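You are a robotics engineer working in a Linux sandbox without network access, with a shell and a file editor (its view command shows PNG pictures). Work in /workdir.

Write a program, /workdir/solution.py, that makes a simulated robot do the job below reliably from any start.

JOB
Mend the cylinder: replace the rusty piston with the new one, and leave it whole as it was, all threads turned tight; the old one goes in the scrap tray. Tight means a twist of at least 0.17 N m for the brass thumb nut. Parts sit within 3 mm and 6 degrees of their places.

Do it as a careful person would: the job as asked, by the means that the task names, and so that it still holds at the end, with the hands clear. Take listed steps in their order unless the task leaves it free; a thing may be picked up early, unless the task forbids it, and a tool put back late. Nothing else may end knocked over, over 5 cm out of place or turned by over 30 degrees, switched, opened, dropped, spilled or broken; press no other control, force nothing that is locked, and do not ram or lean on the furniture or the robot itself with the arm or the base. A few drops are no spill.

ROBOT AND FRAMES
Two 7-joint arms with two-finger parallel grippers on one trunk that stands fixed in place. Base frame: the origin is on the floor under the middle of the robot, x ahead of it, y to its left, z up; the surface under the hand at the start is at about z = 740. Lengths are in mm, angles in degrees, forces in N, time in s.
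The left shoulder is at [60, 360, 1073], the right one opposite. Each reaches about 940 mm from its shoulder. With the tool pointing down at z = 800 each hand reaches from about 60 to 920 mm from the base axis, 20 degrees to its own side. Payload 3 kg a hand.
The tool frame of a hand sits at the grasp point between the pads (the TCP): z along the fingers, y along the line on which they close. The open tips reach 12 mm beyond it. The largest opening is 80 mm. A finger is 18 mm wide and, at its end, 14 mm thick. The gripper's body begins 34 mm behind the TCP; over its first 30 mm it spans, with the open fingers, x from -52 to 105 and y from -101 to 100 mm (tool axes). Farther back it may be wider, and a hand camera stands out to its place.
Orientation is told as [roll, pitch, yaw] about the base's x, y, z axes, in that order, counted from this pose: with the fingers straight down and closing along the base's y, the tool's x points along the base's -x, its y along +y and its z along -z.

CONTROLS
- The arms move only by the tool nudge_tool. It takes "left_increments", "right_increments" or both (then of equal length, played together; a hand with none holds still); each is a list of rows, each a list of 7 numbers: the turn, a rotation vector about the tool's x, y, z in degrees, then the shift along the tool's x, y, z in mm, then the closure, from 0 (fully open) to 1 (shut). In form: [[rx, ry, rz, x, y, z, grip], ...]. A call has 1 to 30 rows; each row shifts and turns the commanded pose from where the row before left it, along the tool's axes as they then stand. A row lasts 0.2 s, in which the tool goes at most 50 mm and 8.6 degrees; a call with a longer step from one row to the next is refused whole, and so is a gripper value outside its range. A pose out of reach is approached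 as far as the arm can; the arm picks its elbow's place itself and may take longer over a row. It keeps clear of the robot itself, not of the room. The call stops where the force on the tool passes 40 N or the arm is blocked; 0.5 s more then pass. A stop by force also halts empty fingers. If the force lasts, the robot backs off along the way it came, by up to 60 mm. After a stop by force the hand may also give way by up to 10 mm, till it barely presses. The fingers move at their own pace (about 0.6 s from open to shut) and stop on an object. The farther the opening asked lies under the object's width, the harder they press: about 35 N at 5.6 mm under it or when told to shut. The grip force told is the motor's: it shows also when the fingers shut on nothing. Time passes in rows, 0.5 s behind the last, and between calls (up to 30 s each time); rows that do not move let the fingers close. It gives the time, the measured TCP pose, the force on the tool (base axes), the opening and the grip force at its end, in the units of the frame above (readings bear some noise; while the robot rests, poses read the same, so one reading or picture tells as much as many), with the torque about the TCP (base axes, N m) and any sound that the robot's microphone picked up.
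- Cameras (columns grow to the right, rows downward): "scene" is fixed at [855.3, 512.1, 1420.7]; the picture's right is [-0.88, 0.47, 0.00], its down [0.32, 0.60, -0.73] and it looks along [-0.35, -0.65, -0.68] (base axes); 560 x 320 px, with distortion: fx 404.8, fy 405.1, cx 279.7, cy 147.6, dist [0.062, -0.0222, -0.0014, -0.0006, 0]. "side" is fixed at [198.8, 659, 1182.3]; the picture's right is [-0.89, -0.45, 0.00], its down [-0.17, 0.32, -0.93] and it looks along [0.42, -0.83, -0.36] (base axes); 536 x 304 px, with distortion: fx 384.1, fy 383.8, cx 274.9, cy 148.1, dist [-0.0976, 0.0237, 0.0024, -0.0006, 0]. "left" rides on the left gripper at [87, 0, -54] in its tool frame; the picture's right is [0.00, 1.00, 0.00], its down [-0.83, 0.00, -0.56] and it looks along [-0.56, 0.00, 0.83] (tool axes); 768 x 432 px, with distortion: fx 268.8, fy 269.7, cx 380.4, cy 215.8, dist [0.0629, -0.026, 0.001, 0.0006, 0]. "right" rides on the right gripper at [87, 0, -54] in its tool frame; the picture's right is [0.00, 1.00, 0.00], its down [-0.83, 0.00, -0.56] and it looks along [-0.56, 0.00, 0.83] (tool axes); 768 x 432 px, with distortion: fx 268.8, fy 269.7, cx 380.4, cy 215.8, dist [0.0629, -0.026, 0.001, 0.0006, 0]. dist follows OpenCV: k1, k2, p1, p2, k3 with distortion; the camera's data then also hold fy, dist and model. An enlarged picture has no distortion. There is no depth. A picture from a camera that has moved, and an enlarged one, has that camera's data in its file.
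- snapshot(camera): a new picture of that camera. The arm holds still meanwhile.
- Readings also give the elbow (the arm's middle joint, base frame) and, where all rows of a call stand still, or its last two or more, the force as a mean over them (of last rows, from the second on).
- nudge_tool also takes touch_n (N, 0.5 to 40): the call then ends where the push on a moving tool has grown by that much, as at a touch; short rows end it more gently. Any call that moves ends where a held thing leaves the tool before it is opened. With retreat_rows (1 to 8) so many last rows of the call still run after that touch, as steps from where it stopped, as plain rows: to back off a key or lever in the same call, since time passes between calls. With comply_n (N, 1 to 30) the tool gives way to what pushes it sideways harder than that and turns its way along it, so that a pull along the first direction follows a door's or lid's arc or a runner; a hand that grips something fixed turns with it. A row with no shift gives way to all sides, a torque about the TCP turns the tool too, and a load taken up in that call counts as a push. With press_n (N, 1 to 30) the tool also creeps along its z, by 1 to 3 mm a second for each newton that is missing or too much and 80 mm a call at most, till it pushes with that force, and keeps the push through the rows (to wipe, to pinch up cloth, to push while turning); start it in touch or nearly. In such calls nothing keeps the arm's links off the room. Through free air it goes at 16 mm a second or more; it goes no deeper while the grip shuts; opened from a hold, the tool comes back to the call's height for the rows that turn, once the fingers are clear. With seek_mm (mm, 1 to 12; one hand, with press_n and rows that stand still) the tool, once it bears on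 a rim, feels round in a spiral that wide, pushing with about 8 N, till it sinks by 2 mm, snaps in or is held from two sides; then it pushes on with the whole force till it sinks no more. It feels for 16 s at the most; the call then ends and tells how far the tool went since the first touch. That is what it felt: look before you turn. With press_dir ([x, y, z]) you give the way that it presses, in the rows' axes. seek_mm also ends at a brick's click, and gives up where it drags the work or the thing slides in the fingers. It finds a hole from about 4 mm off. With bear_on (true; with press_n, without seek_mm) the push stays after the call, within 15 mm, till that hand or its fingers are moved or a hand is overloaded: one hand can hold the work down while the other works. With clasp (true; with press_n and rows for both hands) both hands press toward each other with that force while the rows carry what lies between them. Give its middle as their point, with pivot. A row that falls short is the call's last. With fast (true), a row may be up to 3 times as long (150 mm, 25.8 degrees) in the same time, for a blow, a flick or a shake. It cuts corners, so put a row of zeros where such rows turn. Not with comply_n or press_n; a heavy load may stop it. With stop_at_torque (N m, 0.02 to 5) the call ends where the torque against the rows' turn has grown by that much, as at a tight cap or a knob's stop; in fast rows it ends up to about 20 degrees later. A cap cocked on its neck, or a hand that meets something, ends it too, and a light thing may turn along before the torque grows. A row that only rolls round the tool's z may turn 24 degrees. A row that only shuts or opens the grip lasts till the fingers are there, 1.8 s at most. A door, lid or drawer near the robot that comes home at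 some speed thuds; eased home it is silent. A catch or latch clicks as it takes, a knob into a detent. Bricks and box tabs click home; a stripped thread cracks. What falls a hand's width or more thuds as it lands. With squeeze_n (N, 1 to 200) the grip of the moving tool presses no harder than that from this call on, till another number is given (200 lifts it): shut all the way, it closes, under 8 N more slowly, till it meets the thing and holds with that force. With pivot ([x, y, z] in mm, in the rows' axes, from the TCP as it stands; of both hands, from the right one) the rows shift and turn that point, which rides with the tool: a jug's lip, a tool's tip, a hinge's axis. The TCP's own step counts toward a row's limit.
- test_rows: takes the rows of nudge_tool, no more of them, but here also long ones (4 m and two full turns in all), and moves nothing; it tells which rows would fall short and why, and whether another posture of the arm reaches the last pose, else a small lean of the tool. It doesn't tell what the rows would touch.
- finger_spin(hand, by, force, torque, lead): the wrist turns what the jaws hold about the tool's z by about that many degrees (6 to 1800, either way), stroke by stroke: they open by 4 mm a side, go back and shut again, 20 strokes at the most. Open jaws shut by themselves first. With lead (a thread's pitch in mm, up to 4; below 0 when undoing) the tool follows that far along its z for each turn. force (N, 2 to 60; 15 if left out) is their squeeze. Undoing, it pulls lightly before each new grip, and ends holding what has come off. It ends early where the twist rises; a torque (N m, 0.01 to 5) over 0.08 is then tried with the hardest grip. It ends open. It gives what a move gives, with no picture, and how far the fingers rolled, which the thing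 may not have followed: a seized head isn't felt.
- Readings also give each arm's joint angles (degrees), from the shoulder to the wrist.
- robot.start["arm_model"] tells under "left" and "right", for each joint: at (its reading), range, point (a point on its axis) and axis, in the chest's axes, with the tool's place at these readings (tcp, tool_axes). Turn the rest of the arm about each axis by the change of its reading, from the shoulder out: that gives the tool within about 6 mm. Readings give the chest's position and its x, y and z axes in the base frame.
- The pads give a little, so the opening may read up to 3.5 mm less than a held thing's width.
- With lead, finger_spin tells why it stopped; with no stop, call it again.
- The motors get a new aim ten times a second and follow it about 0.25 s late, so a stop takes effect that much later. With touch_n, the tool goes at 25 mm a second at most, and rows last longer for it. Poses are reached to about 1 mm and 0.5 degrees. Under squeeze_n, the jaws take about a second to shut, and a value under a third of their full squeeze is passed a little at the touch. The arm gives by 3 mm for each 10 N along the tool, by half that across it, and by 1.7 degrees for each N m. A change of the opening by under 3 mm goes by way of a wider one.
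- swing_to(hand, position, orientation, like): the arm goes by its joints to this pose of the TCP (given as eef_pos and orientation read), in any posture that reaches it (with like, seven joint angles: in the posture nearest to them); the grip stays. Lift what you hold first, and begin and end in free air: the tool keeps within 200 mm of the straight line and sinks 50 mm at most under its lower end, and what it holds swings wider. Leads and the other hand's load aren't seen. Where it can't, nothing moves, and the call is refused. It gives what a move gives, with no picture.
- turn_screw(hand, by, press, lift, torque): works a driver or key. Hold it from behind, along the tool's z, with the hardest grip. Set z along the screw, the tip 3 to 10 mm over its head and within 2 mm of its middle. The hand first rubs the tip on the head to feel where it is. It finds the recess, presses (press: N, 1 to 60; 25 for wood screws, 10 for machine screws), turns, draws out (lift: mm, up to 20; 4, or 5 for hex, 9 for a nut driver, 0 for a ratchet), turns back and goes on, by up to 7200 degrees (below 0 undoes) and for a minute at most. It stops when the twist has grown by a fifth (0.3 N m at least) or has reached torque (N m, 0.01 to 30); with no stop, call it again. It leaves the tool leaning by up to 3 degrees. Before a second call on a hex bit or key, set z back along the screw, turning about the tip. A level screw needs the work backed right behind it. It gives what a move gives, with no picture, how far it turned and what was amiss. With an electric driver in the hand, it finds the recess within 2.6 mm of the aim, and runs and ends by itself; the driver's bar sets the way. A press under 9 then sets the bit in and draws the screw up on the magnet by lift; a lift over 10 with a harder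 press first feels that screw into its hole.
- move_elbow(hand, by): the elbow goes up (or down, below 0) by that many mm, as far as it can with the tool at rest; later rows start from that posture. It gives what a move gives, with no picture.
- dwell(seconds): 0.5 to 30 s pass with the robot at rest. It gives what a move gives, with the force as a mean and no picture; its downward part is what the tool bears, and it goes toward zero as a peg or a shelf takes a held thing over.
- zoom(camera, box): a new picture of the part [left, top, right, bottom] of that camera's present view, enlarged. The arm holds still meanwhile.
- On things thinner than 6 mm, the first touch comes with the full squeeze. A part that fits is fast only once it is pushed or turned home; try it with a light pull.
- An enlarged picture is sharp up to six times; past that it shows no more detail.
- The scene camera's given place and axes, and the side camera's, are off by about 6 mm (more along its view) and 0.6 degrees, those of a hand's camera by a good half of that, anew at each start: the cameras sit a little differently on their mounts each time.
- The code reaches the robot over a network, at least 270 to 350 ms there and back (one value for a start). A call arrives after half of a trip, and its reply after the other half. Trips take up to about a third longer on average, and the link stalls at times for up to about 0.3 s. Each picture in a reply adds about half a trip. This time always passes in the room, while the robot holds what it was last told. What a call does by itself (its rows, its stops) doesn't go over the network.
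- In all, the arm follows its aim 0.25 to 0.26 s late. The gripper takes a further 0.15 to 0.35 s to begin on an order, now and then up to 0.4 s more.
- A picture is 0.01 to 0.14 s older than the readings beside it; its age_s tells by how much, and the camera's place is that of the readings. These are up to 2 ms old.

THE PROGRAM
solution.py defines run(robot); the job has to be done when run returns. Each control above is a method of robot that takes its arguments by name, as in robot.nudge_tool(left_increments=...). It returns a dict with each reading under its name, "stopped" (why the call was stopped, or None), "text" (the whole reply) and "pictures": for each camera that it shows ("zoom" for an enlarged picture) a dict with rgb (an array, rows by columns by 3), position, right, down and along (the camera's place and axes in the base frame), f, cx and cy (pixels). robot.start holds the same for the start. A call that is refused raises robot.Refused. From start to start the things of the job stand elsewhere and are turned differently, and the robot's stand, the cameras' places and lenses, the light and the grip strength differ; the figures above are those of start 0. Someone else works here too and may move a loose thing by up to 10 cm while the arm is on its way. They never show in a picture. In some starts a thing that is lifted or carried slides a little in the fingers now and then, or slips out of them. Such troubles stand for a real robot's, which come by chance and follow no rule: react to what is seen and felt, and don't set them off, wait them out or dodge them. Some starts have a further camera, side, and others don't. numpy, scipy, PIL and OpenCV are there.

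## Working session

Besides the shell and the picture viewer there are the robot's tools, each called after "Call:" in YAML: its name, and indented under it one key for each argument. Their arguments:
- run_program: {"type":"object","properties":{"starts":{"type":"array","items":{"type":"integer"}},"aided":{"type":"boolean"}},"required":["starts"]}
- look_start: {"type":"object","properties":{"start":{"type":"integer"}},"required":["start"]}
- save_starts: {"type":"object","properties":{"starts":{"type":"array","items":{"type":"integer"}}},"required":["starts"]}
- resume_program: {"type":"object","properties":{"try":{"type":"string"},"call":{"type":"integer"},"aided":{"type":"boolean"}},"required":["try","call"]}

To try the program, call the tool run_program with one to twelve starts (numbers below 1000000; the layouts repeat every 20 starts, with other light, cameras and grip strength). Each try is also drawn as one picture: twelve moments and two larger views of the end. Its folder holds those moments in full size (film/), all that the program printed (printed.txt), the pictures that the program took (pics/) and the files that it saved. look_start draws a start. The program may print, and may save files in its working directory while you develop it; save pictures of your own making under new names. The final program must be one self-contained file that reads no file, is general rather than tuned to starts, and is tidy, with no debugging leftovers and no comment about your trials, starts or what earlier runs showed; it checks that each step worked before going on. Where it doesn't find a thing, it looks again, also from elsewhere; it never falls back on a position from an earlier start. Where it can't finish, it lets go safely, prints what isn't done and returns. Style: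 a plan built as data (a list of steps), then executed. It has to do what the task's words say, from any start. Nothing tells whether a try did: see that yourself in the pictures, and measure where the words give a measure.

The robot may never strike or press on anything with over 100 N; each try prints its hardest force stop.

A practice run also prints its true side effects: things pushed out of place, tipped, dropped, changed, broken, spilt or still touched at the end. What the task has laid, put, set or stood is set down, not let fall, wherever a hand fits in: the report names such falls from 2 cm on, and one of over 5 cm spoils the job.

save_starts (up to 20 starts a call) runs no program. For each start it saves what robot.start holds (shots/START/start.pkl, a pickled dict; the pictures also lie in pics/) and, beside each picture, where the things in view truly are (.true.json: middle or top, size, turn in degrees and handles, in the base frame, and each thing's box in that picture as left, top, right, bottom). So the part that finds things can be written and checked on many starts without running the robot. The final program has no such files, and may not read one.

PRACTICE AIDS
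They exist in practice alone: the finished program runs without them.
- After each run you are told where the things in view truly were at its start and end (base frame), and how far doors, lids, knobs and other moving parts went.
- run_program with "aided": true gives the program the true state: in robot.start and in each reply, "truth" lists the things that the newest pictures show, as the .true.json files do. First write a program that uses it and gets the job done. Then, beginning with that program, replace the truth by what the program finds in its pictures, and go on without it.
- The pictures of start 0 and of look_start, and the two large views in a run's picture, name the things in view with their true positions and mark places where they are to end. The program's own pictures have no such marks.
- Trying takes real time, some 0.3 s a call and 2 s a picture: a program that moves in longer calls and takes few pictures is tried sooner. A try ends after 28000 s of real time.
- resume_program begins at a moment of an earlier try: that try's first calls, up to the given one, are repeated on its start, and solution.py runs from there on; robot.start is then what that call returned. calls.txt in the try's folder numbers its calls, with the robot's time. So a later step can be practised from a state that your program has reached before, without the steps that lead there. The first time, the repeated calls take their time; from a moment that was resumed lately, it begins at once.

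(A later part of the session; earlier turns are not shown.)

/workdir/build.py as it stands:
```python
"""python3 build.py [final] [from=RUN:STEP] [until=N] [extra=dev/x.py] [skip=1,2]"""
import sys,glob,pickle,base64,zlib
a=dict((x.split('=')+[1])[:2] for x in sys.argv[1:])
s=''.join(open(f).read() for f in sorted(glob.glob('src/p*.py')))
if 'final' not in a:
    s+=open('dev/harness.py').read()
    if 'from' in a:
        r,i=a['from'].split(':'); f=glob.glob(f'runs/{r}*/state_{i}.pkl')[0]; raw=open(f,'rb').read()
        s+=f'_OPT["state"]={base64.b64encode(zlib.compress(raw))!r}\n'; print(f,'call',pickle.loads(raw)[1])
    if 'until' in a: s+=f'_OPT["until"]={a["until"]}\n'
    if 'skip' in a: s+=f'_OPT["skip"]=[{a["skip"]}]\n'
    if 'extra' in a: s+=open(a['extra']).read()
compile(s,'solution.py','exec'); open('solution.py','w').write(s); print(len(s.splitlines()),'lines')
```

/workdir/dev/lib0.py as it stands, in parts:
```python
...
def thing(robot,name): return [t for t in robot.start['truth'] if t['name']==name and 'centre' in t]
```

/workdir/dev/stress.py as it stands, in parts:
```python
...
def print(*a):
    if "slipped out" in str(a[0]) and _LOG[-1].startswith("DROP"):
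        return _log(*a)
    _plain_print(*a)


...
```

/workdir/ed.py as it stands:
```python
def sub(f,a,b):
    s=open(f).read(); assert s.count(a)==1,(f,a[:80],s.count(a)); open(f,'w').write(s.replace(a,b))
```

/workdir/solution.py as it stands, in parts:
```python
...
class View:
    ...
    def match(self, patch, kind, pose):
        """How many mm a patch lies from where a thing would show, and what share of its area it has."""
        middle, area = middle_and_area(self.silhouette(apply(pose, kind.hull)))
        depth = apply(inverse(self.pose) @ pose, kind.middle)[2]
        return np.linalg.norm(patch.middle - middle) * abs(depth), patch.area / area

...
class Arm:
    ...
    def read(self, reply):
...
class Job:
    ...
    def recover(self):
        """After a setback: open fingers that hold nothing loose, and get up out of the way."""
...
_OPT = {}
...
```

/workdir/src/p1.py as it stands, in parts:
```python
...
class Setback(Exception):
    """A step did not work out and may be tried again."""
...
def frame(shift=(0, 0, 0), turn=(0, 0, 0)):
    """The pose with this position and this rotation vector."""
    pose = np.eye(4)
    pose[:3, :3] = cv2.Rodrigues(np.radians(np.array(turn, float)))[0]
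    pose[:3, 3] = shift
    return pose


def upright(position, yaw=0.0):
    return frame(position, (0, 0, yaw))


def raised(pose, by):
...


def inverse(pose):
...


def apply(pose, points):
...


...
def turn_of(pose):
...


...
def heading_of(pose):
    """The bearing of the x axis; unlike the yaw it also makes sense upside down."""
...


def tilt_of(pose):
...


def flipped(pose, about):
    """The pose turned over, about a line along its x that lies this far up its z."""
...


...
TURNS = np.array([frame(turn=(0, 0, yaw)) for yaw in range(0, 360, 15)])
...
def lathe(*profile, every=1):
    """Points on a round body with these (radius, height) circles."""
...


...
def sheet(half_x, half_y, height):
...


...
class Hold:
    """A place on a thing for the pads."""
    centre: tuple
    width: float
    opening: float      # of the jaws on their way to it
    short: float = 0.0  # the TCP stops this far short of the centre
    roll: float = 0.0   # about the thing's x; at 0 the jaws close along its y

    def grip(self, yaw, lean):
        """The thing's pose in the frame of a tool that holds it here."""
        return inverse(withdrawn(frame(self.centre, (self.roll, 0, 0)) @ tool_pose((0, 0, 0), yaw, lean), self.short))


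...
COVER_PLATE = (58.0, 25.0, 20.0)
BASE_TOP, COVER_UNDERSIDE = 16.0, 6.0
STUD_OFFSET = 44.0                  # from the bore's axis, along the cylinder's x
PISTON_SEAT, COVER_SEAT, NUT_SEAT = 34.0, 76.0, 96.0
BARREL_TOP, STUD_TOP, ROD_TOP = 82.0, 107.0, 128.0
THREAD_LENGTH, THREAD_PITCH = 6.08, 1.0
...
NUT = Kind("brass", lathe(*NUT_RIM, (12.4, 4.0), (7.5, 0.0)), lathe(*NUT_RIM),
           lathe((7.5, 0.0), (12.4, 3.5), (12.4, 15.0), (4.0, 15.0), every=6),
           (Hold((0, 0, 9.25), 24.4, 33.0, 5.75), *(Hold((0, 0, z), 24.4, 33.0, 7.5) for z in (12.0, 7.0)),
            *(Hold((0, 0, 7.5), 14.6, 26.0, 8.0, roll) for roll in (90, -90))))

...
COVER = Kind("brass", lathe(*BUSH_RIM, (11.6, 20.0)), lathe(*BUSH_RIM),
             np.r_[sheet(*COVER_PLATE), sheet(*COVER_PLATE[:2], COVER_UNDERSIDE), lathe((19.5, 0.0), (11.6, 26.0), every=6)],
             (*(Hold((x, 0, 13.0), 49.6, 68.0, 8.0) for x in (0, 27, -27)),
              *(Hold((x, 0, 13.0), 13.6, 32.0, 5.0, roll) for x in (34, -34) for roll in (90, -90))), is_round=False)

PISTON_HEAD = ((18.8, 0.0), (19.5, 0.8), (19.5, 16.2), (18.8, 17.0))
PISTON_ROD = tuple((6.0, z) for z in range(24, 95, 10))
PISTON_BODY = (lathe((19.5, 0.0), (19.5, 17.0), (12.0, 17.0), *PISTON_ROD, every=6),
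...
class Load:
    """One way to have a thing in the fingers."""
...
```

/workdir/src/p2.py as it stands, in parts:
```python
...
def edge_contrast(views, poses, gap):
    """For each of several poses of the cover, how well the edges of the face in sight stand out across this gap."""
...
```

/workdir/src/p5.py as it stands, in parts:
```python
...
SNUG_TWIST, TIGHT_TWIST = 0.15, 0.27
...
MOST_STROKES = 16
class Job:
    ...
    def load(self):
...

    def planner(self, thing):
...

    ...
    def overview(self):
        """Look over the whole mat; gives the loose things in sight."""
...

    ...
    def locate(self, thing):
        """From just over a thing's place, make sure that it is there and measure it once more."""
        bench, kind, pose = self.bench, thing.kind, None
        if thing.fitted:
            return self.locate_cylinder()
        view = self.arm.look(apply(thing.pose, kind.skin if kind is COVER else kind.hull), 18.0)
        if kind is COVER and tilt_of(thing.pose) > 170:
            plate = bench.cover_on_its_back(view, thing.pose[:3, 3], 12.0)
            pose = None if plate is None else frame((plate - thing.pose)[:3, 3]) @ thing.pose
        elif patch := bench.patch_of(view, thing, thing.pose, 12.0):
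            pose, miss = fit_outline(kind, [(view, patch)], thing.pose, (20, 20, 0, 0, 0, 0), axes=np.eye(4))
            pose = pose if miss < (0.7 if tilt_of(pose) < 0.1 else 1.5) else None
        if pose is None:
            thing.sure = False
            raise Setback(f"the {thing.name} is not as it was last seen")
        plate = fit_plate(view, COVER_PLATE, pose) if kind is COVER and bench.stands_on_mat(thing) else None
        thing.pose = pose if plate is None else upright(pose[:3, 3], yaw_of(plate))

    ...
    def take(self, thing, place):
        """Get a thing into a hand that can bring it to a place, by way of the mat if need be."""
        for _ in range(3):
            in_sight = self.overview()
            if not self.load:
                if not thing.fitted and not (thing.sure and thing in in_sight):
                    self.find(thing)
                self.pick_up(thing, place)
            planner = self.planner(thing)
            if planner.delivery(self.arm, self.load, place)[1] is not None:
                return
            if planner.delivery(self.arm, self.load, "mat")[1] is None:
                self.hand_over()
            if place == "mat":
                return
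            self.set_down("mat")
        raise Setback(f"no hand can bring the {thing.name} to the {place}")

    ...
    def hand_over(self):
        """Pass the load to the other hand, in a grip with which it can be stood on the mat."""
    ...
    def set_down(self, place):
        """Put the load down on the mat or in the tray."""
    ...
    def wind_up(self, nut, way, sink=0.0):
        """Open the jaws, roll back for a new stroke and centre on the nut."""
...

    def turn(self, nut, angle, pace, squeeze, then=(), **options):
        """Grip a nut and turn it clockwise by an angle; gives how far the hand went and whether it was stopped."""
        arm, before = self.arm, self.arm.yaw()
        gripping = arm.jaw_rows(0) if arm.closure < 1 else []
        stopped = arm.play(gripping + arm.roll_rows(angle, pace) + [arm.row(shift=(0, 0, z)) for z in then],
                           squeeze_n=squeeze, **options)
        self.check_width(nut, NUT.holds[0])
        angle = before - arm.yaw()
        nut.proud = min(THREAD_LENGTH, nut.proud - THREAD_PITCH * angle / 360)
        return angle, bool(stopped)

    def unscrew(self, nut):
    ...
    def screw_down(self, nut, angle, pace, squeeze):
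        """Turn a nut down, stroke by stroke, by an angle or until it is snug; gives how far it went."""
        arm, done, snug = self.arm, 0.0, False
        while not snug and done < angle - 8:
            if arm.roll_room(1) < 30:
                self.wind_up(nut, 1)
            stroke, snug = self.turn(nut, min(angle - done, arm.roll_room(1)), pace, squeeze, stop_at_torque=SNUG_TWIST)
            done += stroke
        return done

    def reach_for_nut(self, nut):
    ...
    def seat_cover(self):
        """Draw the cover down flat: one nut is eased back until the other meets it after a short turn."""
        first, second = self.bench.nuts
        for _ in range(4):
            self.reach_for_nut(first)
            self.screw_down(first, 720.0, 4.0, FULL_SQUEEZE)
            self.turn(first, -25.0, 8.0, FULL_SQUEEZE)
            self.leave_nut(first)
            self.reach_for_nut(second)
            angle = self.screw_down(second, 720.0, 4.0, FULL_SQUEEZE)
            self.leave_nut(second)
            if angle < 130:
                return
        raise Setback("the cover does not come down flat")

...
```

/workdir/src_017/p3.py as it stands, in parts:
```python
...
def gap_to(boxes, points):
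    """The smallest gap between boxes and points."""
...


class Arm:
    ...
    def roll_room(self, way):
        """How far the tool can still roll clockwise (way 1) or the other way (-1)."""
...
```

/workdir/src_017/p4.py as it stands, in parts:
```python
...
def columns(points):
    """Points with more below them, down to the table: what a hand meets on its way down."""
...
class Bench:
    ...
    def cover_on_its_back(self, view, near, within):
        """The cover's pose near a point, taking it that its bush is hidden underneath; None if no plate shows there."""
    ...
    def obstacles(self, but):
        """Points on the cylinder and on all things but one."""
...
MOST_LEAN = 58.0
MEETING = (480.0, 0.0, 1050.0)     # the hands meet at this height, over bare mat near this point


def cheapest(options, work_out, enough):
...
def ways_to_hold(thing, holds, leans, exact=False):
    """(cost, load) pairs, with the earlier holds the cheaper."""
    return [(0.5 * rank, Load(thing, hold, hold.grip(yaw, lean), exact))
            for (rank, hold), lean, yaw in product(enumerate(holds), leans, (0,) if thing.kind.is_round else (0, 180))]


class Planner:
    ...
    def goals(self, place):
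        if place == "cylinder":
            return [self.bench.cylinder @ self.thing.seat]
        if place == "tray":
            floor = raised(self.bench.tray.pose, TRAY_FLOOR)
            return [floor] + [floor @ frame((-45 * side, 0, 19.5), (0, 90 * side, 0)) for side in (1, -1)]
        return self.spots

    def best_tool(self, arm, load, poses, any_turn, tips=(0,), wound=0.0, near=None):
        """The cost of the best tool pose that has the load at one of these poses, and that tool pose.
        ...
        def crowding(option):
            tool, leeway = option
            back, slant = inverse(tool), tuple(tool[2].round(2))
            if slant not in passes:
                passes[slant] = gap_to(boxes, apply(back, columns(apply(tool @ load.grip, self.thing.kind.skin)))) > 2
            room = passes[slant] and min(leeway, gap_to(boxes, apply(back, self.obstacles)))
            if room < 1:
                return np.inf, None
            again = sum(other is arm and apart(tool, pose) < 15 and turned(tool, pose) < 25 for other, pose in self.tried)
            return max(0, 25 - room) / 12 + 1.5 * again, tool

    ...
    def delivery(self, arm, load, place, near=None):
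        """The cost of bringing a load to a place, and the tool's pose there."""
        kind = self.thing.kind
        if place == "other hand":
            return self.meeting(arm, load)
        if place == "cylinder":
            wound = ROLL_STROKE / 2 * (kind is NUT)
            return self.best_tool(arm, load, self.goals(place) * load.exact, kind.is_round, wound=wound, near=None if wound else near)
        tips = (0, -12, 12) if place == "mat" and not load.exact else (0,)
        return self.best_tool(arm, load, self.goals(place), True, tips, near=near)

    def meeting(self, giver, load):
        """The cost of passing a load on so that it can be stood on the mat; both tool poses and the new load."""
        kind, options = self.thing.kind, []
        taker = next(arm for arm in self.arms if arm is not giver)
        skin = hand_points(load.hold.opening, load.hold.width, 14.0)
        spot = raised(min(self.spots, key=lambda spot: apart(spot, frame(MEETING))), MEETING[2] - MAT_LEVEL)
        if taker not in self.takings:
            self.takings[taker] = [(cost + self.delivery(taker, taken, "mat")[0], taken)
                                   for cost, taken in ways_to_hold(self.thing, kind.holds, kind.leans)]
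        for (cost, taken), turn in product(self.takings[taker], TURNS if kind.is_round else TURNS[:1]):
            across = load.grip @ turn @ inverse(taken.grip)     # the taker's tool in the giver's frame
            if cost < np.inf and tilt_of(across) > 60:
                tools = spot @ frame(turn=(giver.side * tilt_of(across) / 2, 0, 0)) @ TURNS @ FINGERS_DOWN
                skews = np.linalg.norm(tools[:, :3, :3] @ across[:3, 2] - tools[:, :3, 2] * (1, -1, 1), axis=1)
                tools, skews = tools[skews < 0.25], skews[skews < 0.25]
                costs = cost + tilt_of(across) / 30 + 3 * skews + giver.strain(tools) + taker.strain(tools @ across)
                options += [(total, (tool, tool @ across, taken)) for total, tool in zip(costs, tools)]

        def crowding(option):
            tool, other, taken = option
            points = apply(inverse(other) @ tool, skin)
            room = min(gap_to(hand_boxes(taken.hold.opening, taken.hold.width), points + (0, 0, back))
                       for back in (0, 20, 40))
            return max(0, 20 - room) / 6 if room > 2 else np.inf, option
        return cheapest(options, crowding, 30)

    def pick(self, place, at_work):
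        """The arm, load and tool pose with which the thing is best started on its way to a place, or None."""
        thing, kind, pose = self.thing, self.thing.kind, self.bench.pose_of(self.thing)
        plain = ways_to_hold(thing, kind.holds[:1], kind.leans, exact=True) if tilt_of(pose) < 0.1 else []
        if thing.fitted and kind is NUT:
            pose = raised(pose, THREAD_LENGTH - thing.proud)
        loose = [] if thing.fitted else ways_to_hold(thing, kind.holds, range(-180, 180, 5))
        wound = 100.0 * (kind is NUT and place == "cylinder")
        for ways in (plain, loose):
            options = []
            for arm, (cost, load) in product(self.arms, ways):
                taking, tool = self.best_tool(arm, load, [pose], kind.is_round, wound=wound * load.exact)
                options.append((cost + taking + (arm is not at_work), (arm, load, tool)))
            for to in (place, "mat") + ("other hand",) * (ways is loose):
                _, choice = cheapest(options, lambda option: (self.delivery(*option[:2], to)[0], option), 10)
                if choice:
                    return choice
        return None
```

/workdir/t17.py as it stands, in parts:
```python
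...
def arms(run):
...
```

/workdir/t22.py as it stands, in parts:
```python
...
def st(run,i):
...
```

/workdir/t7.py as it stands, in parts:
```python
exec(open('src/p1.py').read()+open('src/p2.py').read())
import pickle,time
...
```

```bash
cd /workdir && grep -A22 "pick: cover" runs/017_start100/log.txt | grep -v TRUTH | sed -n 22,60p | cut -c1-200
```

```text
     pick: cover -> mat: left [ 423.05 -127.72  773.  ] tyaw -124.0 lean 0.0 hold (27, 0, 13.0) short 8.0 exact False grip turn [-180.   -0.    0.] (7.5s)
  #158 t389.4 l n1  p[441.7, -64.6, 910.5] o[-0.2, 0.1, -100.7] F[0.09, -0.1, -0.07] Tz0.0 op68.3 J[40, 17, 8, 122, -4, 41, -50] E[182, 242, 1352]
  #159 t391.6 l n7  p[422.9, -128.6, 827.7] o[0.0, 0.2, -123.7] F[-0.6, 0.3, 0.3] Tz-0.01 op68.3 J[44, 31, 10, 114, -9, 36, -64] E[220, 186, 1301]
  #160 zoom {'camera': 'left', 'box': [258, 0, 518, 326]}
  #161 t394.9 l n9 {'touch_n': 6.0} p[419.7, -127.2, 787.4] o[0.0, -0.3, -124.3] F[-0.5, 0.4, -0.9] Tz0.01 op68.3 J[44, 36, 10, 114, -10, 31, -64] E[232, 176, 1279]
  #162 t396.3 l n3 {'touch_n': 6.0} p[419.2, -127.9, 773.0] o[-0.1, 0.2, -124.2] F[-0.2, 0.3, 0.3] Tz0.04 op68.3 J[44, 38, 9, 113, -11, 30, -63] E[234, 170, 1270]
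  #163 t398.2 l n1 {'squeeze_n': 200.0} p[419.1, -127.7, 772.9] o[-0.1, 0.2, -124.2] F[-0.07, -0.06, 0.38] Tz0.0 op50.2 J[44, 38, 9, 113, -11, 30, -63] E[237, 169, 1272]
  #164 t399.6 l n3 {'touch_n': 9.0} p[419.4, -127.8, 781.3] o[-0.1, 0.1, -124.2] F[-0.1, 0.5, -1.9] Tz0.0 op50.2 J[44, 37, 9, 113, -11, 31, -63] E[234, 170, 1277]
  #165 t405.6 l n23  p[478.6, 80.8, 1051.3] o[0.2, -0.2, 15.0] F[0.0, -0.8, -2.4] Tz0.02 op50.2 J[33, -6, 1, 129, 0, 57, 49] E[98, 334, 1399]
  #166 t407.0 r n1  p[350.4, -479.1, 1099.5] o[0.1, 0.0, -0.1] F[0.19, 0.04, 0.14] Tz0.04 op68.0 J[-7, -46, -14, 154, -10, 72, -13] E[-114, -361, 1350]
  #167 t411.2 r n17  p[427.5, -396.3, 1064.4] o[89.9, 14.8, -0.3] F[-0.7, -0.2, 0.3] Tz-0.01 op68.0 J[7, 3, -45, 138, 60, 114, -43] E[142, -410, 1385]
  #168 t416.0 l n20  p[479.8, -150.8, 1051.1] o[-90.4, 15.0, -0.2] F[-0.6, 0.7, -3.0] Tz0.0 op50.2 J[56, 16, -17, 124, 124, 69, -39] E[171, 240, 1355]
  #169 t418.1 r n6  p[425.5, -212.8, 1065.2] o[89.7, 15.2, 0.4] F[-0.2, 0.1, 0.0] Tz-0.03 op68.0 J[19, -11, -29, 154, 78, 91, -38] E[81, -395, 1399]
  #170 t420.3 r n7 {'touch_n': 6.0} p[428.0, -179.9, 1065.5] o[89.7, 15.3, -0.2] F[0.4, -0.5, 0.3] Tz0.01 op68.0 J[22, -12, -26, 154, 84, 88, -38] E[81, -390, 1399]
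  #171 t421.7 r n3 {'touch_n': 6.0} p[427.5, -166.1, 1064.9] o[89.5, 14.8, -0.2] F[-0.3, 0.3, 1.0] Tz0.02 op68.0 J[22, -12, -24, 155, 86, 86, -39] E[81, -387, 1397]
  #172 t423.6 r n1 {'squeeze_n': 200.0} p[427.5, -166.3, 1064.9] o[89.4, 14.8, -0.3] F[-0.3, 0.04, 0.11] Tz0.0 op49.7 J[22, -12, -24, 155, 86, 86, -39] E[81, -387, 1397]
  #173 t425.0 l n1  p[479.8, -151.0, 1050.8] o[-90.3, 15.0, -0.1] F[0.02, 0.08, -1.07] Tz-0.01 op67.7 J[56, 16, -17, 124, 124, 69, -39] E[171, 240, 1355]
  #174 t426.0 l n1  p[479.8, -151.0, 1050.7] o[-90.2, 15.0, -0.1] F[-0.07, 0.22, -0.23] Tz0.01 op67.7 J[56, 16, -17, 124, 124, 69, -39] E[171, 240, 1355]
  #175 t431.3 l n22  p[479.7, 80.1, 1050.5] o[-0.1, -0.1, 15.1] F[-0.1, 0.8, 0.0] Tz0.01 op67.7 J[38, -6, -4, 129, -1, 57, 49] E[103, 337, 1394]
  #176 t436.5 r n22  p[427.6, -396.2, 1063.0] o[0.4, -0.1, -15.1] F[-0.6, -0.9, 0.2] Tz0.0 op49.7 J[-2, -32, -4, 151, -2, 61, 11] E[-35, -364, 1384]
  #177 t440.3 l n15  p[348.9, 479.6, 1099.9] o[0.0, 0.2, -0.1] F[-0.1, -0.2, -0.3] Tz0.01 op67.7 J[15, -53, -31, 153, -25, 77, 1] E[-132, 454, 1323]
  #178 t447.3 r n30  p[432.4, 151.5, 868.8] o[0.0, 0.2, -2.7] F[-0.7, 0.6, -0.4] Tz0.01 op49.7 J[34, 32, 22, 108, -16, 43, 67] E[237, -207, 1302]
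  #179 t450.3 r n7  p[434.4, 270.1, 802.2] o[-0.2, 0.1, -0.1] F[0.7, 0.3, -0.7] Tz0.01 op49.7 J[46, 55, 18, 78, -19, 51, 69] E[252, -123, 1192]
--
     pick: cover -> cylinder: right [458.98 269.03 773.  ] tyaw 179.8 lean 0.0 hold (0, 0, 13.0) short 8.0 exact True grip turn [  0.   0. 180.] 
  #316 t730.5 l n14  p[351.0, 480.4, 1099.0] o[-0.4, 0.0, -0.3] F[-0.2, 0.8, 0.9] Tz-0.02 op33.5 J[3, -48, -22, 153, -16, 73, -8] E[-121, 399, 1342]
  #317 t732.1 r n1  p[348.2, -479.6, 1097.3] o[0.1, 0.0, -0.2] F[0.05, 0.05, 0.12] Tz-0.02 op68.4 J[-46, -48, 20, 154, 15, 73, -37] E[-46, -211, 1343]
  #318 t738.3 r n27  p[459.0, 268.8, 829.3] o[0.0, -0.2, 179.9] F[0.5, 1.1, 0.2] Tz-0.01 op68.4 J[29, 62, 44, 72, -44, 62, -103] E[301, -162, 1166]
  #319 zoom {'camera': 'right', 'box': [277, 64, 489, 345]}
     fit_outline: brass n1 [459.29 270.4  752.  ] yaw -0.17 tilt 0.0 miss 0.07 d [0.31 1.37 0.  ] 
     fit_plate: 58.0 [459.12 270.41 752.  ] yaw -0.85 tilt 0.0 d [-0.17  0.01] -0.68 
  #320 t741.6 r n9 {'touch_n': 6.0} p[459.2, 270.0, 786.7] o[-0.1, -0.2, 179.4] F[0.4, 0.1, -0.4] Tz0.0 op68.4 J[31, 67, 41, 70, -45, 59, -102] E[301, -152, 1144]
  #321 t743.0 r n3 {'touch_n': 6.0} p[459.3, 270.5, 773.2] o[0.1, 0.3, 178.9] F[0.2, -0.1, 0.7] Tz0.0 op68.4 J[31, 68, 40, 70, -45, 58, -102] E[304, -150, 1134]
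  #322 t745.0 r n1 {'squeeze_n': 200.0} p[459.3, 270.4, 772.8] o[0.1, 0.3, 178.9] F[-0.06, -0.43, 0.23] Tz0.01 op49.7 J[31, 68, 40, 70, -45, 58, -102] E[302, -147, 1132]
  #323 t746.4 r n3 {'touch_n': 9.0} p[459.4, 269.9, 781.3] o[0.2, 0.2, 178.9] F[0.3, 0.1, -2.0] Tz0.02 op49.7 J[30, 68, 42, 70, -47, 59, -101] E[305, -153, 1136]
  #324 zoom {'camera': 'right', 'box': [292, 251, 474, 420]}
     fit_outline: brass n1 [458.89 270.43 760.87] yaw -1.08 tilt 0.4 miss 0.19 d [-0.1   0.04  0.23] 
     see_grip: [-0.22 -0.03 20.57] vs grip [-0.12 -0.   20.8 ] turn [0.   0.67 0.  ] 
  #325 t751.1 r n16  p[516.7, 30.7, 918.0] o[0.0, 0.1, 80.1] F[-0.2, -0.3, -2.6] Tz0.02 op49.7 J[3, 26, 39, 115, -22, 47, -25] E[250, -298, 1330]
```

```bash
cd /workdir && cat > e_.py <<'E'
from ed import sub
sub('src/p1.py','BASE_TOP, COVER_UNDERSIDE = 16.0, 6.0','BASE_TOP, COVER_UNDERSIDE = 16.0, 4.0')
sub('src/p1.py','BARREL_TOP, STUD_TOP, ROD_TOP = 82.0,','BARREL_TOP, STUD_TOP, ROD_TOP = 80.0,')
sub('src/p1.py','''    roll: float = 0.0   # about the thing's x; at 0 the jaws close along its y
''','''    roll: float = 0.0   # about the thing's x; at 0 the jaws close along its y
    on_boss: bool = False   # whether only the fingertips have it, by a low round boss
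''')
sub('src/p1.py','''             np.r_[sheet(*COVER_PLATE), sheet(*COVER_PLATE[:2], COVER_UNDERSIDE), lathe((19.5, 0.0), (11.6, 26.0), every=6)],
             (*(Hold((x, 0, 13.0), 49.6, 68.0, 8.0) for x in (0, 27, -27)),
              *(Hold((x, 0, 13.0), 13.6, 32.0, 5.0, roll) for x in (34, -34) for roll in (90, -90))), is_round=False)
''','''             np.r_[sheet(*COVER_PLATE), sheet(*COVER_PLATE[:2], COVER_UNDERSIDE), lathe((19.5, 0.0), (11.6, 26.0), every=6)],
             (*(Hold((x, 0, 13.0), 49.6, 68.0, 8.0) for x in (0, 27, -27)),
              *(Hold((x, 0, 12.0), 15.6, 32.0, 5.0, roll) for x in (34, -34) for roll in (90, -90)),
              Hold((0, 0, 23.0), 23.0, 36.0, 9.7, on_boss=True), Hold((0, 0, 2.0), 39.0, 50.0, 10.3, 180, on_boss=True)),
             is_round=False)
''')
sub('src/p4.py','''    return [(0.5 * rank, Load(thing, hold, hold.grip(yaw, lean), exact))
            for (rank, hold), lean, yaw in product(enumerate(holds), leans, (0,) if thing.kind.is_round else (0, 180))]
''','''    def attitudes(hold):
        return product(range(0, 360, 30), [0]) if hold.on_boss else product([0] if thing.kind.is_round else [0, 180], leans)

    return [(0.5 * rank, Load(thing, hold, hold.grip(*attitude), exact))
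            for rank, hold in enumerate(holds) for attitude in attitudes(hold)]
''')
sub('src/p4.py','''            return [floor] + [floor @ frame((-45 * side, 0, 19.5), (0, 90 * side, 0)) for side in (1, -1)]
''','''            return [floor] + [floor @ frame((-45 * side, 0, 19.5), (0, 90 * side, 0)) for side in (1, -1)]
        if place == "mat, upside down":
            return [flipped(spot, self.thing.kind.skin[:, 2].max() / 2) for spot in self.spots if self.thing.kind.colour == "brass"]
''')
sub('src/p4.py','''                passes[slant] = gap_to(boxes, apply(back, columns(apply(tool @ load.grip, self.thing.kind.skin)))) > 2
''','''                skin = columns(apply(tool @ load.grip, self.thing.kind.skin))
                passes[slant] = load.hold.on_boss or gap_to(boxes, apply(back, skin)) > 2
''')
sub('src/p4.py','''            if cost < np.inf and tilt_of(across) > 60:''','''            if cost < np.inf and tilt_of(across) > 60 and not (load.hold.on_boss or taken.hold.on_boss):''')
sub('src/p4.py','''            for to in (place, "mat") + ("other hand",) * (ways is loose):''','''            for to in (place, *STOPS) if ways is loose else (place, "mat"):''')
sub('src/p4.py','''MEETING = (480.0, 0.0, 1050.0)     # the hands meet at this height, over bare mat near this point
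''','''MEETING = (480.0, 0.0, 1050.0)     # the hands meet at this height, over bare mat near this point
STOPS = ("mat", "other hand", "mat, upside down")   # for a load that cannot go straight to its place; the best first
''')
sub('src/p5.py','''        for _ in range(3):
            in_sight = self.overview()''','''        for _ in range(4):
            in_sight = self.overview()''')
sub('src/p5.py','''            if planner.delivery(self.arm, self.load, place)[1] is not None:
                return
            if planner.delivery(self.arm, self.load, "mat")[1] is None:
                self.hand_over()
            if place == "mat":
                return
            self.set_down("mat")
''','''            stop = next((to for to in (place, *STOPS) if planner.delivery(self.arm, self.load, to)[1] is not None), "mat")
            if stop == "other hand":
                self.hand_over()
                stop = "mat"
            if stop == place:
                return
            self.set_down(stop)
''')
sub('src/p5.py','''        if kind is COVER and tilt_of(thing.pose) > 170:
            plate = bench.cover_on_its_back(view, thing.pose[:3, 3], 12.0)
            pose = None if plate is None else frame((plate - thing.pose)[:3, 3]) @ thing.pose
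''','''        if kind is COVER and tilt_of(thing.pose) > 90:
            pose = thing.pose if edge_contrast([view], thing.pose[None], 2.5)[0] > 0.9 else None
''')
sub('src/p5.py','''        angle = before - arm.yaw()
        nut.proud = min(THREAD_LENGTH, nut.proud - THREAD_PITCH * angle / 360)
        return angle, bool(stopped)
''','''        angle = before - arm.yaw()
        nut.proud = min(THREAD_LENGTH, nut.proud - THREAD_PITCH * angle / 360)
        return angle, "torque grew" in (stopped or "")
''')
sub('src/p5.py','''gives how far the hand went and whether it was stopped.''','''gives how far the hand went and whether the twist stopped it.''')
sub('src/p5.py','''        arm, done, snug = self.arm, 0.0, False
        while not snug and done < angle - 8:
            if arm.roll_room(1) < 30:
                self.wind_up(nut, 1)
            stroke, snug = self.turn(nut, min(angle - done, arm.roll_room(1)), pace, squeeze, stop_at_torque=SNUG_TWIST)
            done += stroke
        return done
''','''        arm, done = self.arm, 0.0
        for _ in range(MOST_STROKES):
            if arm.roll_room(1) < 30:
                self.wind_up(nut, 1)
            stroke, snug = self.turn(nut, min(angle - done, arm.roll_room(1)), pace, squeeze, stop_at_torque=SNUG_TWIST)
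            done += stroke
            if snug or done > angle - 8:
                return done
        raise Setback(f"the {nut.name} does not turn down")
''')
E
python3 e_.py; grep -h -o "STOP stopped in row [0-9]* ([a-z]* hand): .*" runs/01[4-7]*/log.txt | sed 's/STOP stopped in row [0-9]* ([a-z]* hand): //; s/[0-9]\+\.\?[0-9]*/N/g' | cut -c1-150 | sort | uniq -c | sort -rn | head
cat > t30.py <<'E'
# planner coverage for awkward resting poses
from t22 import *
import multiprocessing as mp
cv2.setNumThreads(1)
def rest(kind,xy,yaw,R,level):
    p=upright((*xy,0),yaw)@frame(turn=R); p[:2,3]-=(p[:3,:3]@(0,0,kind.skin[:,2].max()/2 if kind in (NUT,COVER) else 8.5))[:2]
    return raised(p,level-apply(p,kind.skin)[:,2].min())
def sample(i):
    rng=np.random.default_rng(i); U=rng.uniform; mode=sys.argv[1]
    run=['015_start60','015_start65','015_start61','016_start75','016_start79','015_start66','015_start70','016_start72'][i%8]
    job=st(run,{'nut':9,'cover':8,'piston':7}[mode]); b=job.bench; t=b.things[{'nut':'first nut','cover':'cover','piston':'new piston'}[mode]]; k=t.kind
    from scipy.spatial import KDTree
    obs=KDTree(apply(inverse(b.cylinder),columns(b.obstacles(t))))
    while True:
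        if mode=='nut':
            R=[(0,0,0),(180,0,0),(0,90,0)][rng.integers(3)]; xy=np.array((U(-100,100),U(-80,80)))
            out=max(abs(xy)-(80,60)); level=0
            if out<-3: level=16
            if max(abs(xy)-(58,25))<-2: level=96
            if -3<=out<12.5: continue
            p=rest(k,xy,U(0,360),R,level); own=apply(p,k.skin); 
            if obs.query(own[own[:,2]>level+7])[0].min()<4.5: continue
        else:
            if mode=='cover': R=(rng.choice([0,180])+rng.choice([0,U(-30,30)]),rng.choice([0,U(-15,15)]),0)
            else: R=(0,rng.choice([101,U(60,115)]),0)
            xy=np.array((U(-130,130),U(-110,110))); p=rest(k,xy,U(0,360),R,0); own=apply(p,k.skin)
            out=(abs(own[:,:2])-(80,60)).max(1)
            if ((out<0)&(own[:,2]<16)).any() or obs.query(own)[0].min()<3.5 or obs.query(own)[0].min()>9: continue
            if R[0]%180 or R[1] not in (0,101):
                if not ((out<0)&(own[:,2]<19)).any(): continue
        break
    t.pose,t.sure=b.cylinder@p,True
    t0=time.time(); pl=job.planner(t); c=pl.pick('cylinder',job.arms[0])
    to=c and next(to for to in ('cylinder',*STOPS) if pl.delivery(c[0],c[1],to)[1] is not None)
    return to,f"{i} {run[-2:]} at {xy.round()} z {p[2,3]:.0f} R {np.round(R)} yaw {heading_of(p):.0f}: {to} {c and c[1].hold.centre} {time.time()-t0:.0f}s"
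if __name__=='__main__':
    import collections; n=collections.Counter()
    with mp.get_context('fork').Pool(2) as p:
        for to,r in p.imap(sample,range(int(sys.argv[2]))):
            n[to]+=1
            if to in (None,'mat, upside down') or 'all' in sys.argv: print(r,flush=True)
    print(n)
E
python3 build.py; export OMP_NUM_THREADS=1 OPENBLAS_NUM_THREADS=1; time python3 t30.py cover 40; time python3 t30.py nut 48
```

```text
    298 TOUCH
     56 the torque grew by the amount asked
     24 it sank and bears again, or is held from two sides
     15 the held thing left the tool
      3 the force on the tool passed its limit at N N (the readings are from after the stop)
1965 linesTraceback (most recent call last):
  File "/workdir/t30.py", line 41, in <module>
    if to in (None,'mat, upside down') or 'all' in sys.argv: print(r,flush=True)
                                                             ~~~~~^^^^^^^^^^^^^^
TypeError: print() got an unexpected keyword argument 'flush'

real	0m23.072s
user	0m40.136s
sys	0m0.419s
Traceback (most recent call last):
  File "/workdir/t30.py", line 41, in <module>
    if to in (None,'mat, upside down') or 'all' in sys.argv: print(r,flush=True)
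                                                             ~~~~~^^^^^^^^^^^^^^
TypeError: print() got an unexpected keyword argument 'flush'

real	0m8.271s
user	0m14.472s
sys	0m0.262s
```

```bash
cd /workdir && sed -i 's/print(r,flush=True)/print(r)/' t30.py; export OMP_NUM_THREADS=1 OPENBLAS_NUM_THREADS=1; time python3 t30.py cover 40; time python3 t30.py nut 48
```

```text
4 79 at [125. -15.] z 26 R [180.   0.   0.] yaw -80: mat, upside down (0, 0, 2.0) 13s
6 70 at [111. -13.] z 26 R [180.   0.   0.] yaw -89: mat, upside down (0, 0, 2.0) 7s
11 75 at [63. 81.] z 28 R [197.  12.   0.] yaw 178: mat, upside down (0, 0, 2.0) 7s
19 75 at [27. 96.] z 26 R [180.   0.   0.] yaw 8: mat, upside down (0, 0, 2.0) 9s
20 79 at [ -1. -94.] z 26 R [180.   0.   0.] yaw 6: mat, upside down (0, 0, 2.0) 10s
22 70 at [ 28. -99.] z 26 R [180.   0.   0.] yaw 172: mat, upside down (0, 0, 2.0) 7s
23 72 at [ -63. -106.] z 26 R [180.   0.   0.] yaw -164: None None 4s
24 60 at [-55.  96.] z 26 R [180.   0.   0.] yaw 18: mat, upside down (0, 0, 2.0) 8s
31 72 at [  68. -107.] z 26 R [180.   0.   0.] yaw -139: mat, upside down (0, 0, 2.0) 5s
32 60 at [-41.  96.] z 26 R [180.   0.   0.] yaw 173: mat, upside down (0, 0, 2.0) 8s
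34 61 at [ 14. 101.] z 26 R [180.   0.   0.] yaw 13: mat, upside down (0, 0, 2.0) 8s
Counter({'mat': 20, 'mat, upside down': 10, 'other hand': 8, 'cylinder': 1, None: 1})
1 65 at [-94.  41.] z 15 R [180   0   0] yaw -166: None None 2s
2 61 at [-40.  50.] z 28 R [ 0 90  0] yaw 33: None None 29s
3 75 at [-53.  48.] z 28 R [ 0 90  0] yaw -150: None None 18s
4 79 at [ 2. 76.] z 12 R [ 0 90  0] yaw 29: None None 4s
5 66 at [100.  24.] z 15 R [180   0   0] yaw 84: None None 2s
7 72 at [64. 48.] z 28 R [ 0 90  0] yaw 168: None None 26s
8 60 at [ 97. -29.] z 12 R [ 0 90  0] yaw -76: None None 40s
10 61 at [-58.  53.] z 28 R [ 0 90  0] yaw 54: None None 46s
12 79 at [ 72. -80.] z 12 R [ 0 90  0] yaw -165: None None 46s
15 72 at [-9. 76.] z 15 R [180   0   0] yaw -79: None None 2s
18 61 at [94. 10.] z 15 R [180   0   0] yaw -128: None None 1s
21 66 at [26. 77.] z 12 R [ 0 90  0] yaw 152: None None 3s
22 70 at [-34. -45.] z 31 R [180   0   0] yaw -73: None None 3s
23 72 at [-60. -45.] z 31 R [180   0   0] yaw -102: None None 3s
25 65 at [-100.  -45.] z 15 R [180   0   0] yaw 132: None None 2s
30 70 at [-36. -51.] z 28 R [ 0 90  0] yaw 140: None None 25s
35 75 at [-67.  77.] z 12 R [ 0 90  0] yaw 129: None None 3s
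36 79 at [ 75. -41.] z 28 R [ 0 90  0] yaw 51: None None 53s
39 72 at [33. 42.] z 16 R [0 0 0] yaw -123: None None 3s
40 60 at [ 27. -73.] z 12 R [ 0 90  0] yaw 17: None None 4s
41 65 at [65. 56.] z 28 R [ 0 90  0] yaw 126: None None 25s
42 61 at [52. 46.] z 31 R [180   0   0] yaw 46: None None 3s
44 79 at [-96.  48.] z 12 R [ 0 90  0] yaw -36: None None 3s
45 66 at [68. 36.] z 31 R [180   0   0] yaw -170: None None 3s
46 70 at [26. 44.] z 28 R [ 0 90  0] yaw -176: None None 4s
47 72 at [ 93. -29.] z 12 R [ 0 90  0] yaw 72: None None 3s
Counter({None: 26, 'other hand': 12, 'mat': 8, 'cylinder': 2})
real	2m8.577s
user	4m4.551s
sys	0m0.353s

real	4m22.366s
user	8m33.242s
sys	0m0.426s
```

```bash
cd /workdir && cat > e_.py <<'E'
from ed import sub
sub('src/p1.py','''           (Hold((0, 0, 9.25), 24.4, 33.0, 5.75), *(Hold((0, 0, z), 24.4, 33.0, 7.5) for z in (12.0, 7.0)),
            *(Hold((0, 0, 7.5), 14.6, 26.0, 8.0, roll) for roll in (90, -90))))''','''           (*(Hold((0, 0, z), 24.4, 33.0, short) for z, short in ((9.25, 5.75), (12.0, 7.5), (7.0, 7.5))),
            *(Hold((0, 0, 7.5), 14.6, 26.0, 8.0, roll) for roll in (90, -90)), Hold((0, 0, 6.0), 24.4, 33.0, 10.0),
            *(Hold((0, 0, 7.5), 14.6, 22.0, 14.0, roll) for roll in (90, -90))))''')
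sub('src/p4.py','''        if place == "mat, upside down":
            return [flipped(spot, self.thing.kind.skin[:, 2].max() / 2) for spot in self.spots if self.thing.kind.colour == "brass"]
''','''        if place == "mat, as it lies":
            pose = frame(turn=turn_of(self.thing.pose))
            pose = frame(-apply(pose, self.thing.kind.skin).mean(0) * (1, 1, 0)) @ pose
            return [spot @ turn @ raised(pose, -apply(pose, self.thing.kind.skin)[:, 2].min()) for spot in self.spots[:4] for turn in TURNS[::2]]
''')
sub('src/p4.py','"other hand", "mat, upside down")','"other hand", "mat, as it lies")')
sub('src/p4.py','''        return self.best_tool(arm, load, self.goals(place), True, tips, near=near)''','''        return self.best_tool(arm, load, self.goals(place), place != "mat, as it lies", tips, near=near)''')
sub('t30.py',"'mat, upside down'","")
E
python3 e_.py; sed -i "s/if to in (None,)/if to is None/" t30.py; python3 build.py; export OMP_NUM_THREADS=1 OPENBLAS_NUM_THREADS=1; time python3 t30.py nut 48
```

```text
1968 lines
Still running in the background as job /tmp/bash_jobs.1000/e802fc38212c (pid 7841).
```

```bash
cd /tmp/bash_jobs.1000/e802fc38212c; cat stdout stderr
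```

```text
1968 lines
23 72 at [-60. -45.] z 31 R [180   0   0] yaw -102: None None 4s
35 75 at [-67.  77.] z 12 R [ 0 90  0] yaw 129: None None 4s
39 72 at [33. 42.] z 16 R [0 0 0] yaw -123: None None 4s
46 70 at [26. 44.] z 28 R [ 0 90  0] yaw -176: None None 5s
Counter({'other hand': 21, 'mat, as it lies': 13, 'mat': 8, None: 4, 'cylinder': 2})

real	10m49.561s
user	20m36.347s
sys	0m0.993s
```

```bash
cd /workdir && export OMP_NUM_THREADS=1 OPENBLAS_NUM_THREADS=1; time timeout 560 python3 t30.py piston 24
```

```text
Counter({'other hand': 18, 'mat': 6})
real	2m27.429s
user	4m46.260s
sys	0m0.534s
```

```bash
cd /workdir && cat > mid.py <<'E'
"""python3 mid.py RUN:STEP:THING ... : solution.py that picks up just after the forced drop in that step"""
import sys,re,pickle,base64,zlib,glob,subprocess
import numpy as np
subprocess.run(['python3','build.py'])
cases={}
for a in sys.argv[1:]:
    run,step,thing=a.split(':'); step=int(step); thing=thing.replace('_',' ')
    L=open(f'runs/{run}/log.txt').read().split('\n')
    i0=next(i for i,l in enumerate(L) if l.startswith(f'STEP {step} '))
    i=next(i for i in range(i0,len(L)) if L[i].startswith('DROP '+thing))
    at=np.array(re.search(r'\[(.*)\]',L[i])[1].split(),float)
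    m=next(m for l in L[i::-1] if (m:=re.match(r'\s+#(\d+) t(\S+) (\w)',l)))
    cases[float(m[2])]=(step,int(m[1]),pickle.load(open(f'runs/{run}/state_{step}.pkl','rb'))[2],thing,at.tolist(),{'l':'left','r':'right'}[m[3]])
    print(run,'call',m[1],'t',m[2])
s=open('solution.py').read()+f'''
_CASES=_pk.loads(_zl.decompress(_b64.b64decode({base64.b64encode(zlib.compress(pickle.dumps(cases)))!r})))
_run=run
def run(robot):
    t=min(_CASES,key=lambda t:abs(t-robot.start["time"])); step,count,state,name,at,hand=_CASES[t]
    _OPT["state"]=_b64.b64encode(_zl.compress(_pk.dumps((step,count,state)))); _OPT["until"]=step+1
    def before(job):
        for a in job.arms:
            a.read(robot.start); a.closure=1.0 if a.name==hand else 1-a.opening/80
        job.arm=next(a for a in job.arms if a.name==hand)
        t=job.bench.things[name]; t.pose=job.bench.cylinder@frame(at); t.fitted=t.sure=False; t.proud=0.0
        job.recover()
    _OPT["before"]=before
    _run(robot)
'''
open('solution.py','w').write(s)
E
python3 mid.py 017_start101:8:cover 017_start102:5:cover 017_start104:5:cover 017_start105:9:first_nut 017_start106:6:rusty_piston 017_start115:6:rusty_piston 017_start119:5:cover; head -3 runs/017_start101/calls.txt | cut -c1-150; grep -n "^ *4[01][0-9]\b" runs/017_start101/calls.txt | cut -c1-100 | tail -8
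```

```text
1968 lines
017_start101 call 417 t 948.6
017_start102 call 153 t 371.1
017_start104 call 135 t 347.5
017_start105 call 471 t 1099.2
017_start106 call 186 t 443.8
017_start115 call 193 t 472.5
017_start119 call 196 t 516.5
1 3.4 s nudge_tool
2 6.0 s nudge_tool
3 6.4 s snapshot
412:412 940.1 s nudge_tool
413:413 942.1 s nudge_tool
414:414 943.5 s nudge_tool
415:415 943.8 s zoom
416:416 947.0 s nudge_tool
417:417 948.6 s nudge_tool
418:418 950.0 s nudge_tool
419:419 951.9 s nudge_tool
```

Call:
resume_program:
  try: "017_start101"
  call: 417
  aided: true

```text
start 101: the program ran to its end; ended at 1292 s after 128 calls; force stops 0; side effects: cyl nut1 on the floor; picture: runs/018_start101/film.png
truly, at the start (base frame, mm): demonstration cylinder middle [665.0, 9.0, 805.0], turned -65.0 degrees; new piston middle [844.0, 146.0, 799.0], turned -16.0 degrees; cylinder cover middle [665.0, 9.0, 841.0], turned -65.0 degrees; brass thumb nut middle [646.0, 49.0, 855.0], turned -65.0 degrees; brass thumb nut middle [683.0, -30.0, 855.0], turned -65.0 degrees; rusty piston middle [665.0, 9.0, 833.0], turned -65.0 degrees; scrap tray top [757.0, -243.0, 756.0], turned 89.0 degrees; scrap tray middle [757.0, -243.0, 767.0], turned -91.0 degrees; cylinder service board middle [701.0, 8.0, 746.0], turned -91.0 degrees
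truly, at the end (base frame, mm): demonstration cylinder middle [665.0, 9.0, 805.0], turned -65.0 degrees; new piston middle [844.0, 146.0, 799.0], turned -16.0 degrees; cylinder cover middle [665.0, 9.0, 841.0], turned -65.0 degrees; brass thumb nut middle [646.0, 49.0, 855.0], turned -65.0 degrees; brass thumb nut middle [685.0, -90.0, 7.0], turned 108.0 degrees; rusty piston middle [664.0, 9.0, 833.0], turned -65.0 degrees; scrap tray top [757.0, -243.0, 756.0], turned 89.0 degrees
Setback while trying to fit the cover: the cover is not as it was last seen.
Setback while trying to fit the cover: the cover is not as it was last seen.
Setback while trying to fit the cover: the cover is not as it was last seen.
Setback while trying to fit the cover: the cover is not as it was last seen.
Setback while trying to fit the cover: the cover is not as it was last seen.
Setback while trying to fit the cover: the cover is not as it was last seen.
Setback while trying to fit the cover: the cover is not as it was last seen.
Setback while trying to fit the cover: the fingers missed the cover.
Not done from fit the cover
```

Call:
resume_program:
  try: "017_start102"
  call: 153
  aided: true

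```text
start 102: the program ran to its end; ended at 384 s after 14 calls; force stops 0; side effects: none; picture: runs/019_start102/film.png
truly, at the start (base frame, mm): demonstration cylinder middle [650.0, 0.0, 805.0], turned -123.0 degrees; new piston middle [678.0, 280.0, 799.0], turned -33.0 degrees; cylinder cover middle [650.0, 0.0, 841.0], turned -123.0 degrees; brass thumb nut middle [674.0, 37.0, 855.0], turned -123.0 degrees; brass thumb nut middle [626.0, -37.0, 855.0], turned -123.0 degrees; rusty piston middle [650.0, 0.0, 833.0], turned -123.0 degrees; scrap tray top [713.0, -235.0, 756.0], turned 91.0 degrees; scrap tray middle [713.0, -235.0, 767.0], turned -89.0 degrees; cylinder service board middle [649.0, 14.0, 746.0], turned -89.0 degrees
truly, at the end (base frame, mm): demonstration cylinder middle [650.0, 0.0, 805.0], turned -122.0 degrees; new piston middle [678.0, 280.0, 799.0], turned -33.0 degrees; cylinder cover middle [711.0, -92.0, 768.0], turned -152.0 degrees; brass thumb nut middle [561.0, 150.0, 759.0], turned 4.0 degrees; brass thumb nut middle [586.0, -89.0, 759.0], turned 1.0 degrees; rusty piston middle [650.0, 1.0, 833.0], turned -122.0 degrees; scrap tray top [713.0, -235.0, 756.0], turned 91.0 degrees
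 the cover: -0.0012499999999999734 is not a number from 0 to 1.
BUG ine 814, in move
    self.glide(np.repeat(targets, 2, axis=0)[:-1], step)
    ~~~~~~~~~~^^^^^^^^^^^^^^^^^^^^^^^^^^^^^^^^^^^^^^^^^^
  File "solution.py", line 807, in glide
    stopped = self.play(self.rows_through(targets, step))
  File "solution.py", line 786, in play
    reply = self.robot.nudge_tool(**{f"{self.name}_increments": rows[first:first + 30]}, **options)
  File "solution.py", line 1856, in call
    d = getattr(self._r, name)(**k)
           ~~~~~~~~~~~~^^
Refused: -0.0012499999999999734 is not a number from 0 to 1

Setback while trying to take off the cover: -0.0012499999999999734 is not a number from 0 to 1.
BUG ine 814, in move
    self.glide(np.repeat(targets, 2, axis=0)[:-1], step)
    ~~~~~~~~~~^^^^^^^^^^^^^^^^^^^^^^^^^^^^^^^^^^^^^^^^^^
  File "solution.py", line 807, in glide
    stopped = self.play(self.rows_through(targets, step))
  File "solution.py", line 786, in play
    reply = self.robot.nudge_tool(**{f"{self.name}_increments": rows[first:first + 30]}, **options)
  File "solution.py", line 1856, in call
    d = getattr(self._r, name)(**k)
           ~~~~~~~~~~~~^^
Refused: -0.0012499999999999734 is not a number from 0 to 1

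Setback while trying to take off the cover: -0.0012499999999999734 is not a number from 0 to 1.
BUG ine 814, in move
    self.glide(np.repeat(targets, 2, axis=0)[:-1], step)
    ~~~~~~~~~~^^^^^^^^^^^^^^^^^^^^^^^^^^^^^^^^^^^^^^^^^^
  File "solution.py", line 807, in glide
    stopped = self.play(self.rows_through(targets, step))
  File "solution.py", line 786, in play
    reply = self.robot.nudge_tool(**{f"{self.name}_increments": rows[first:first + 30]}, **options)
  File "solution.py", line 1856, in call
    d = getattr(self._r, name)(**k)
           ~~~~~~~~~~~~^^
Refused: -0.0012499999999999734 is not a number from 0 to 1

Setback while trying to take off the cover: -0.0012499999999999734 is not a number from 0 to 1.
Not done from take off the cover
```

Call:
resume_program:
  try: "017_start115"
  call: 193
  aided: true

```text
start 115: the program ran to its end; ended at 546 s after 36 calls; force stops 0; side effects: none; picture: runs/020_start115/film.png
truly, at the start (base frame, mm): demonstration cylinder middle [528.0, 39.0, 805.0], turned -79.0 degrees; new piston middle [751.0, 164.0, 778.0], turned 22.0 degrees; cylinder cover middle [528.0, 39.0, 841.0], turned -79.0 degrees; brass thumb nut middle [520.0, 82.0, 855.0], turned -79.0 degrees; brass thumb nut middle [537.0, -4.0, 855.0], turned -79.0 degrees; rusty piston middle [528.0, 39.0, 833.0], turned -79.0 degrees; scrap tray top [588.0, -235.0, 756.0], turned 88.0 degrees; scrap tray middle [588.0, -235.0, 767.0], turned -92.0 degrees; cylinder service board middle [535.0, 17.0, 746.0], turned -92.0 degrees; cylinder leaflet middle [872.0, 99.0, 873.0], turned -81.0 degrees
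truly, at the end (base frame, mm): demonstration cylinder middle [529.0, 38.0, 805.0], turned -78.0 degrees; new piston middle [751.0, 164.0, 778.0], turned 22.0 degrees; cylinder cover middle [482.0, 231.0, 765.0], turned -75.0 degrees; brass thumb nut middle [540.0, 162.0, 759.0], turned -17.0 degrees; brass thumb nut middle [441.0, -130.0, 759.0], turned 8.0 degrees; rusty piston middle [586.0, -239.0, 769.0], turned 0.0 degrees; scrap tray top [588.0, -235.0, 756.0], turned 88.0 degrees; scrap tray middle [588.0, -235.0, 767.0], turned -92.0 degrees; cylinder service board middle [536.0, 17.0, 746.0], turned -92.0 degrees; yellow light sensor middle [494.0, 669.0, 749.0], turned -15.0 degrees
FINISHED at call 229
```

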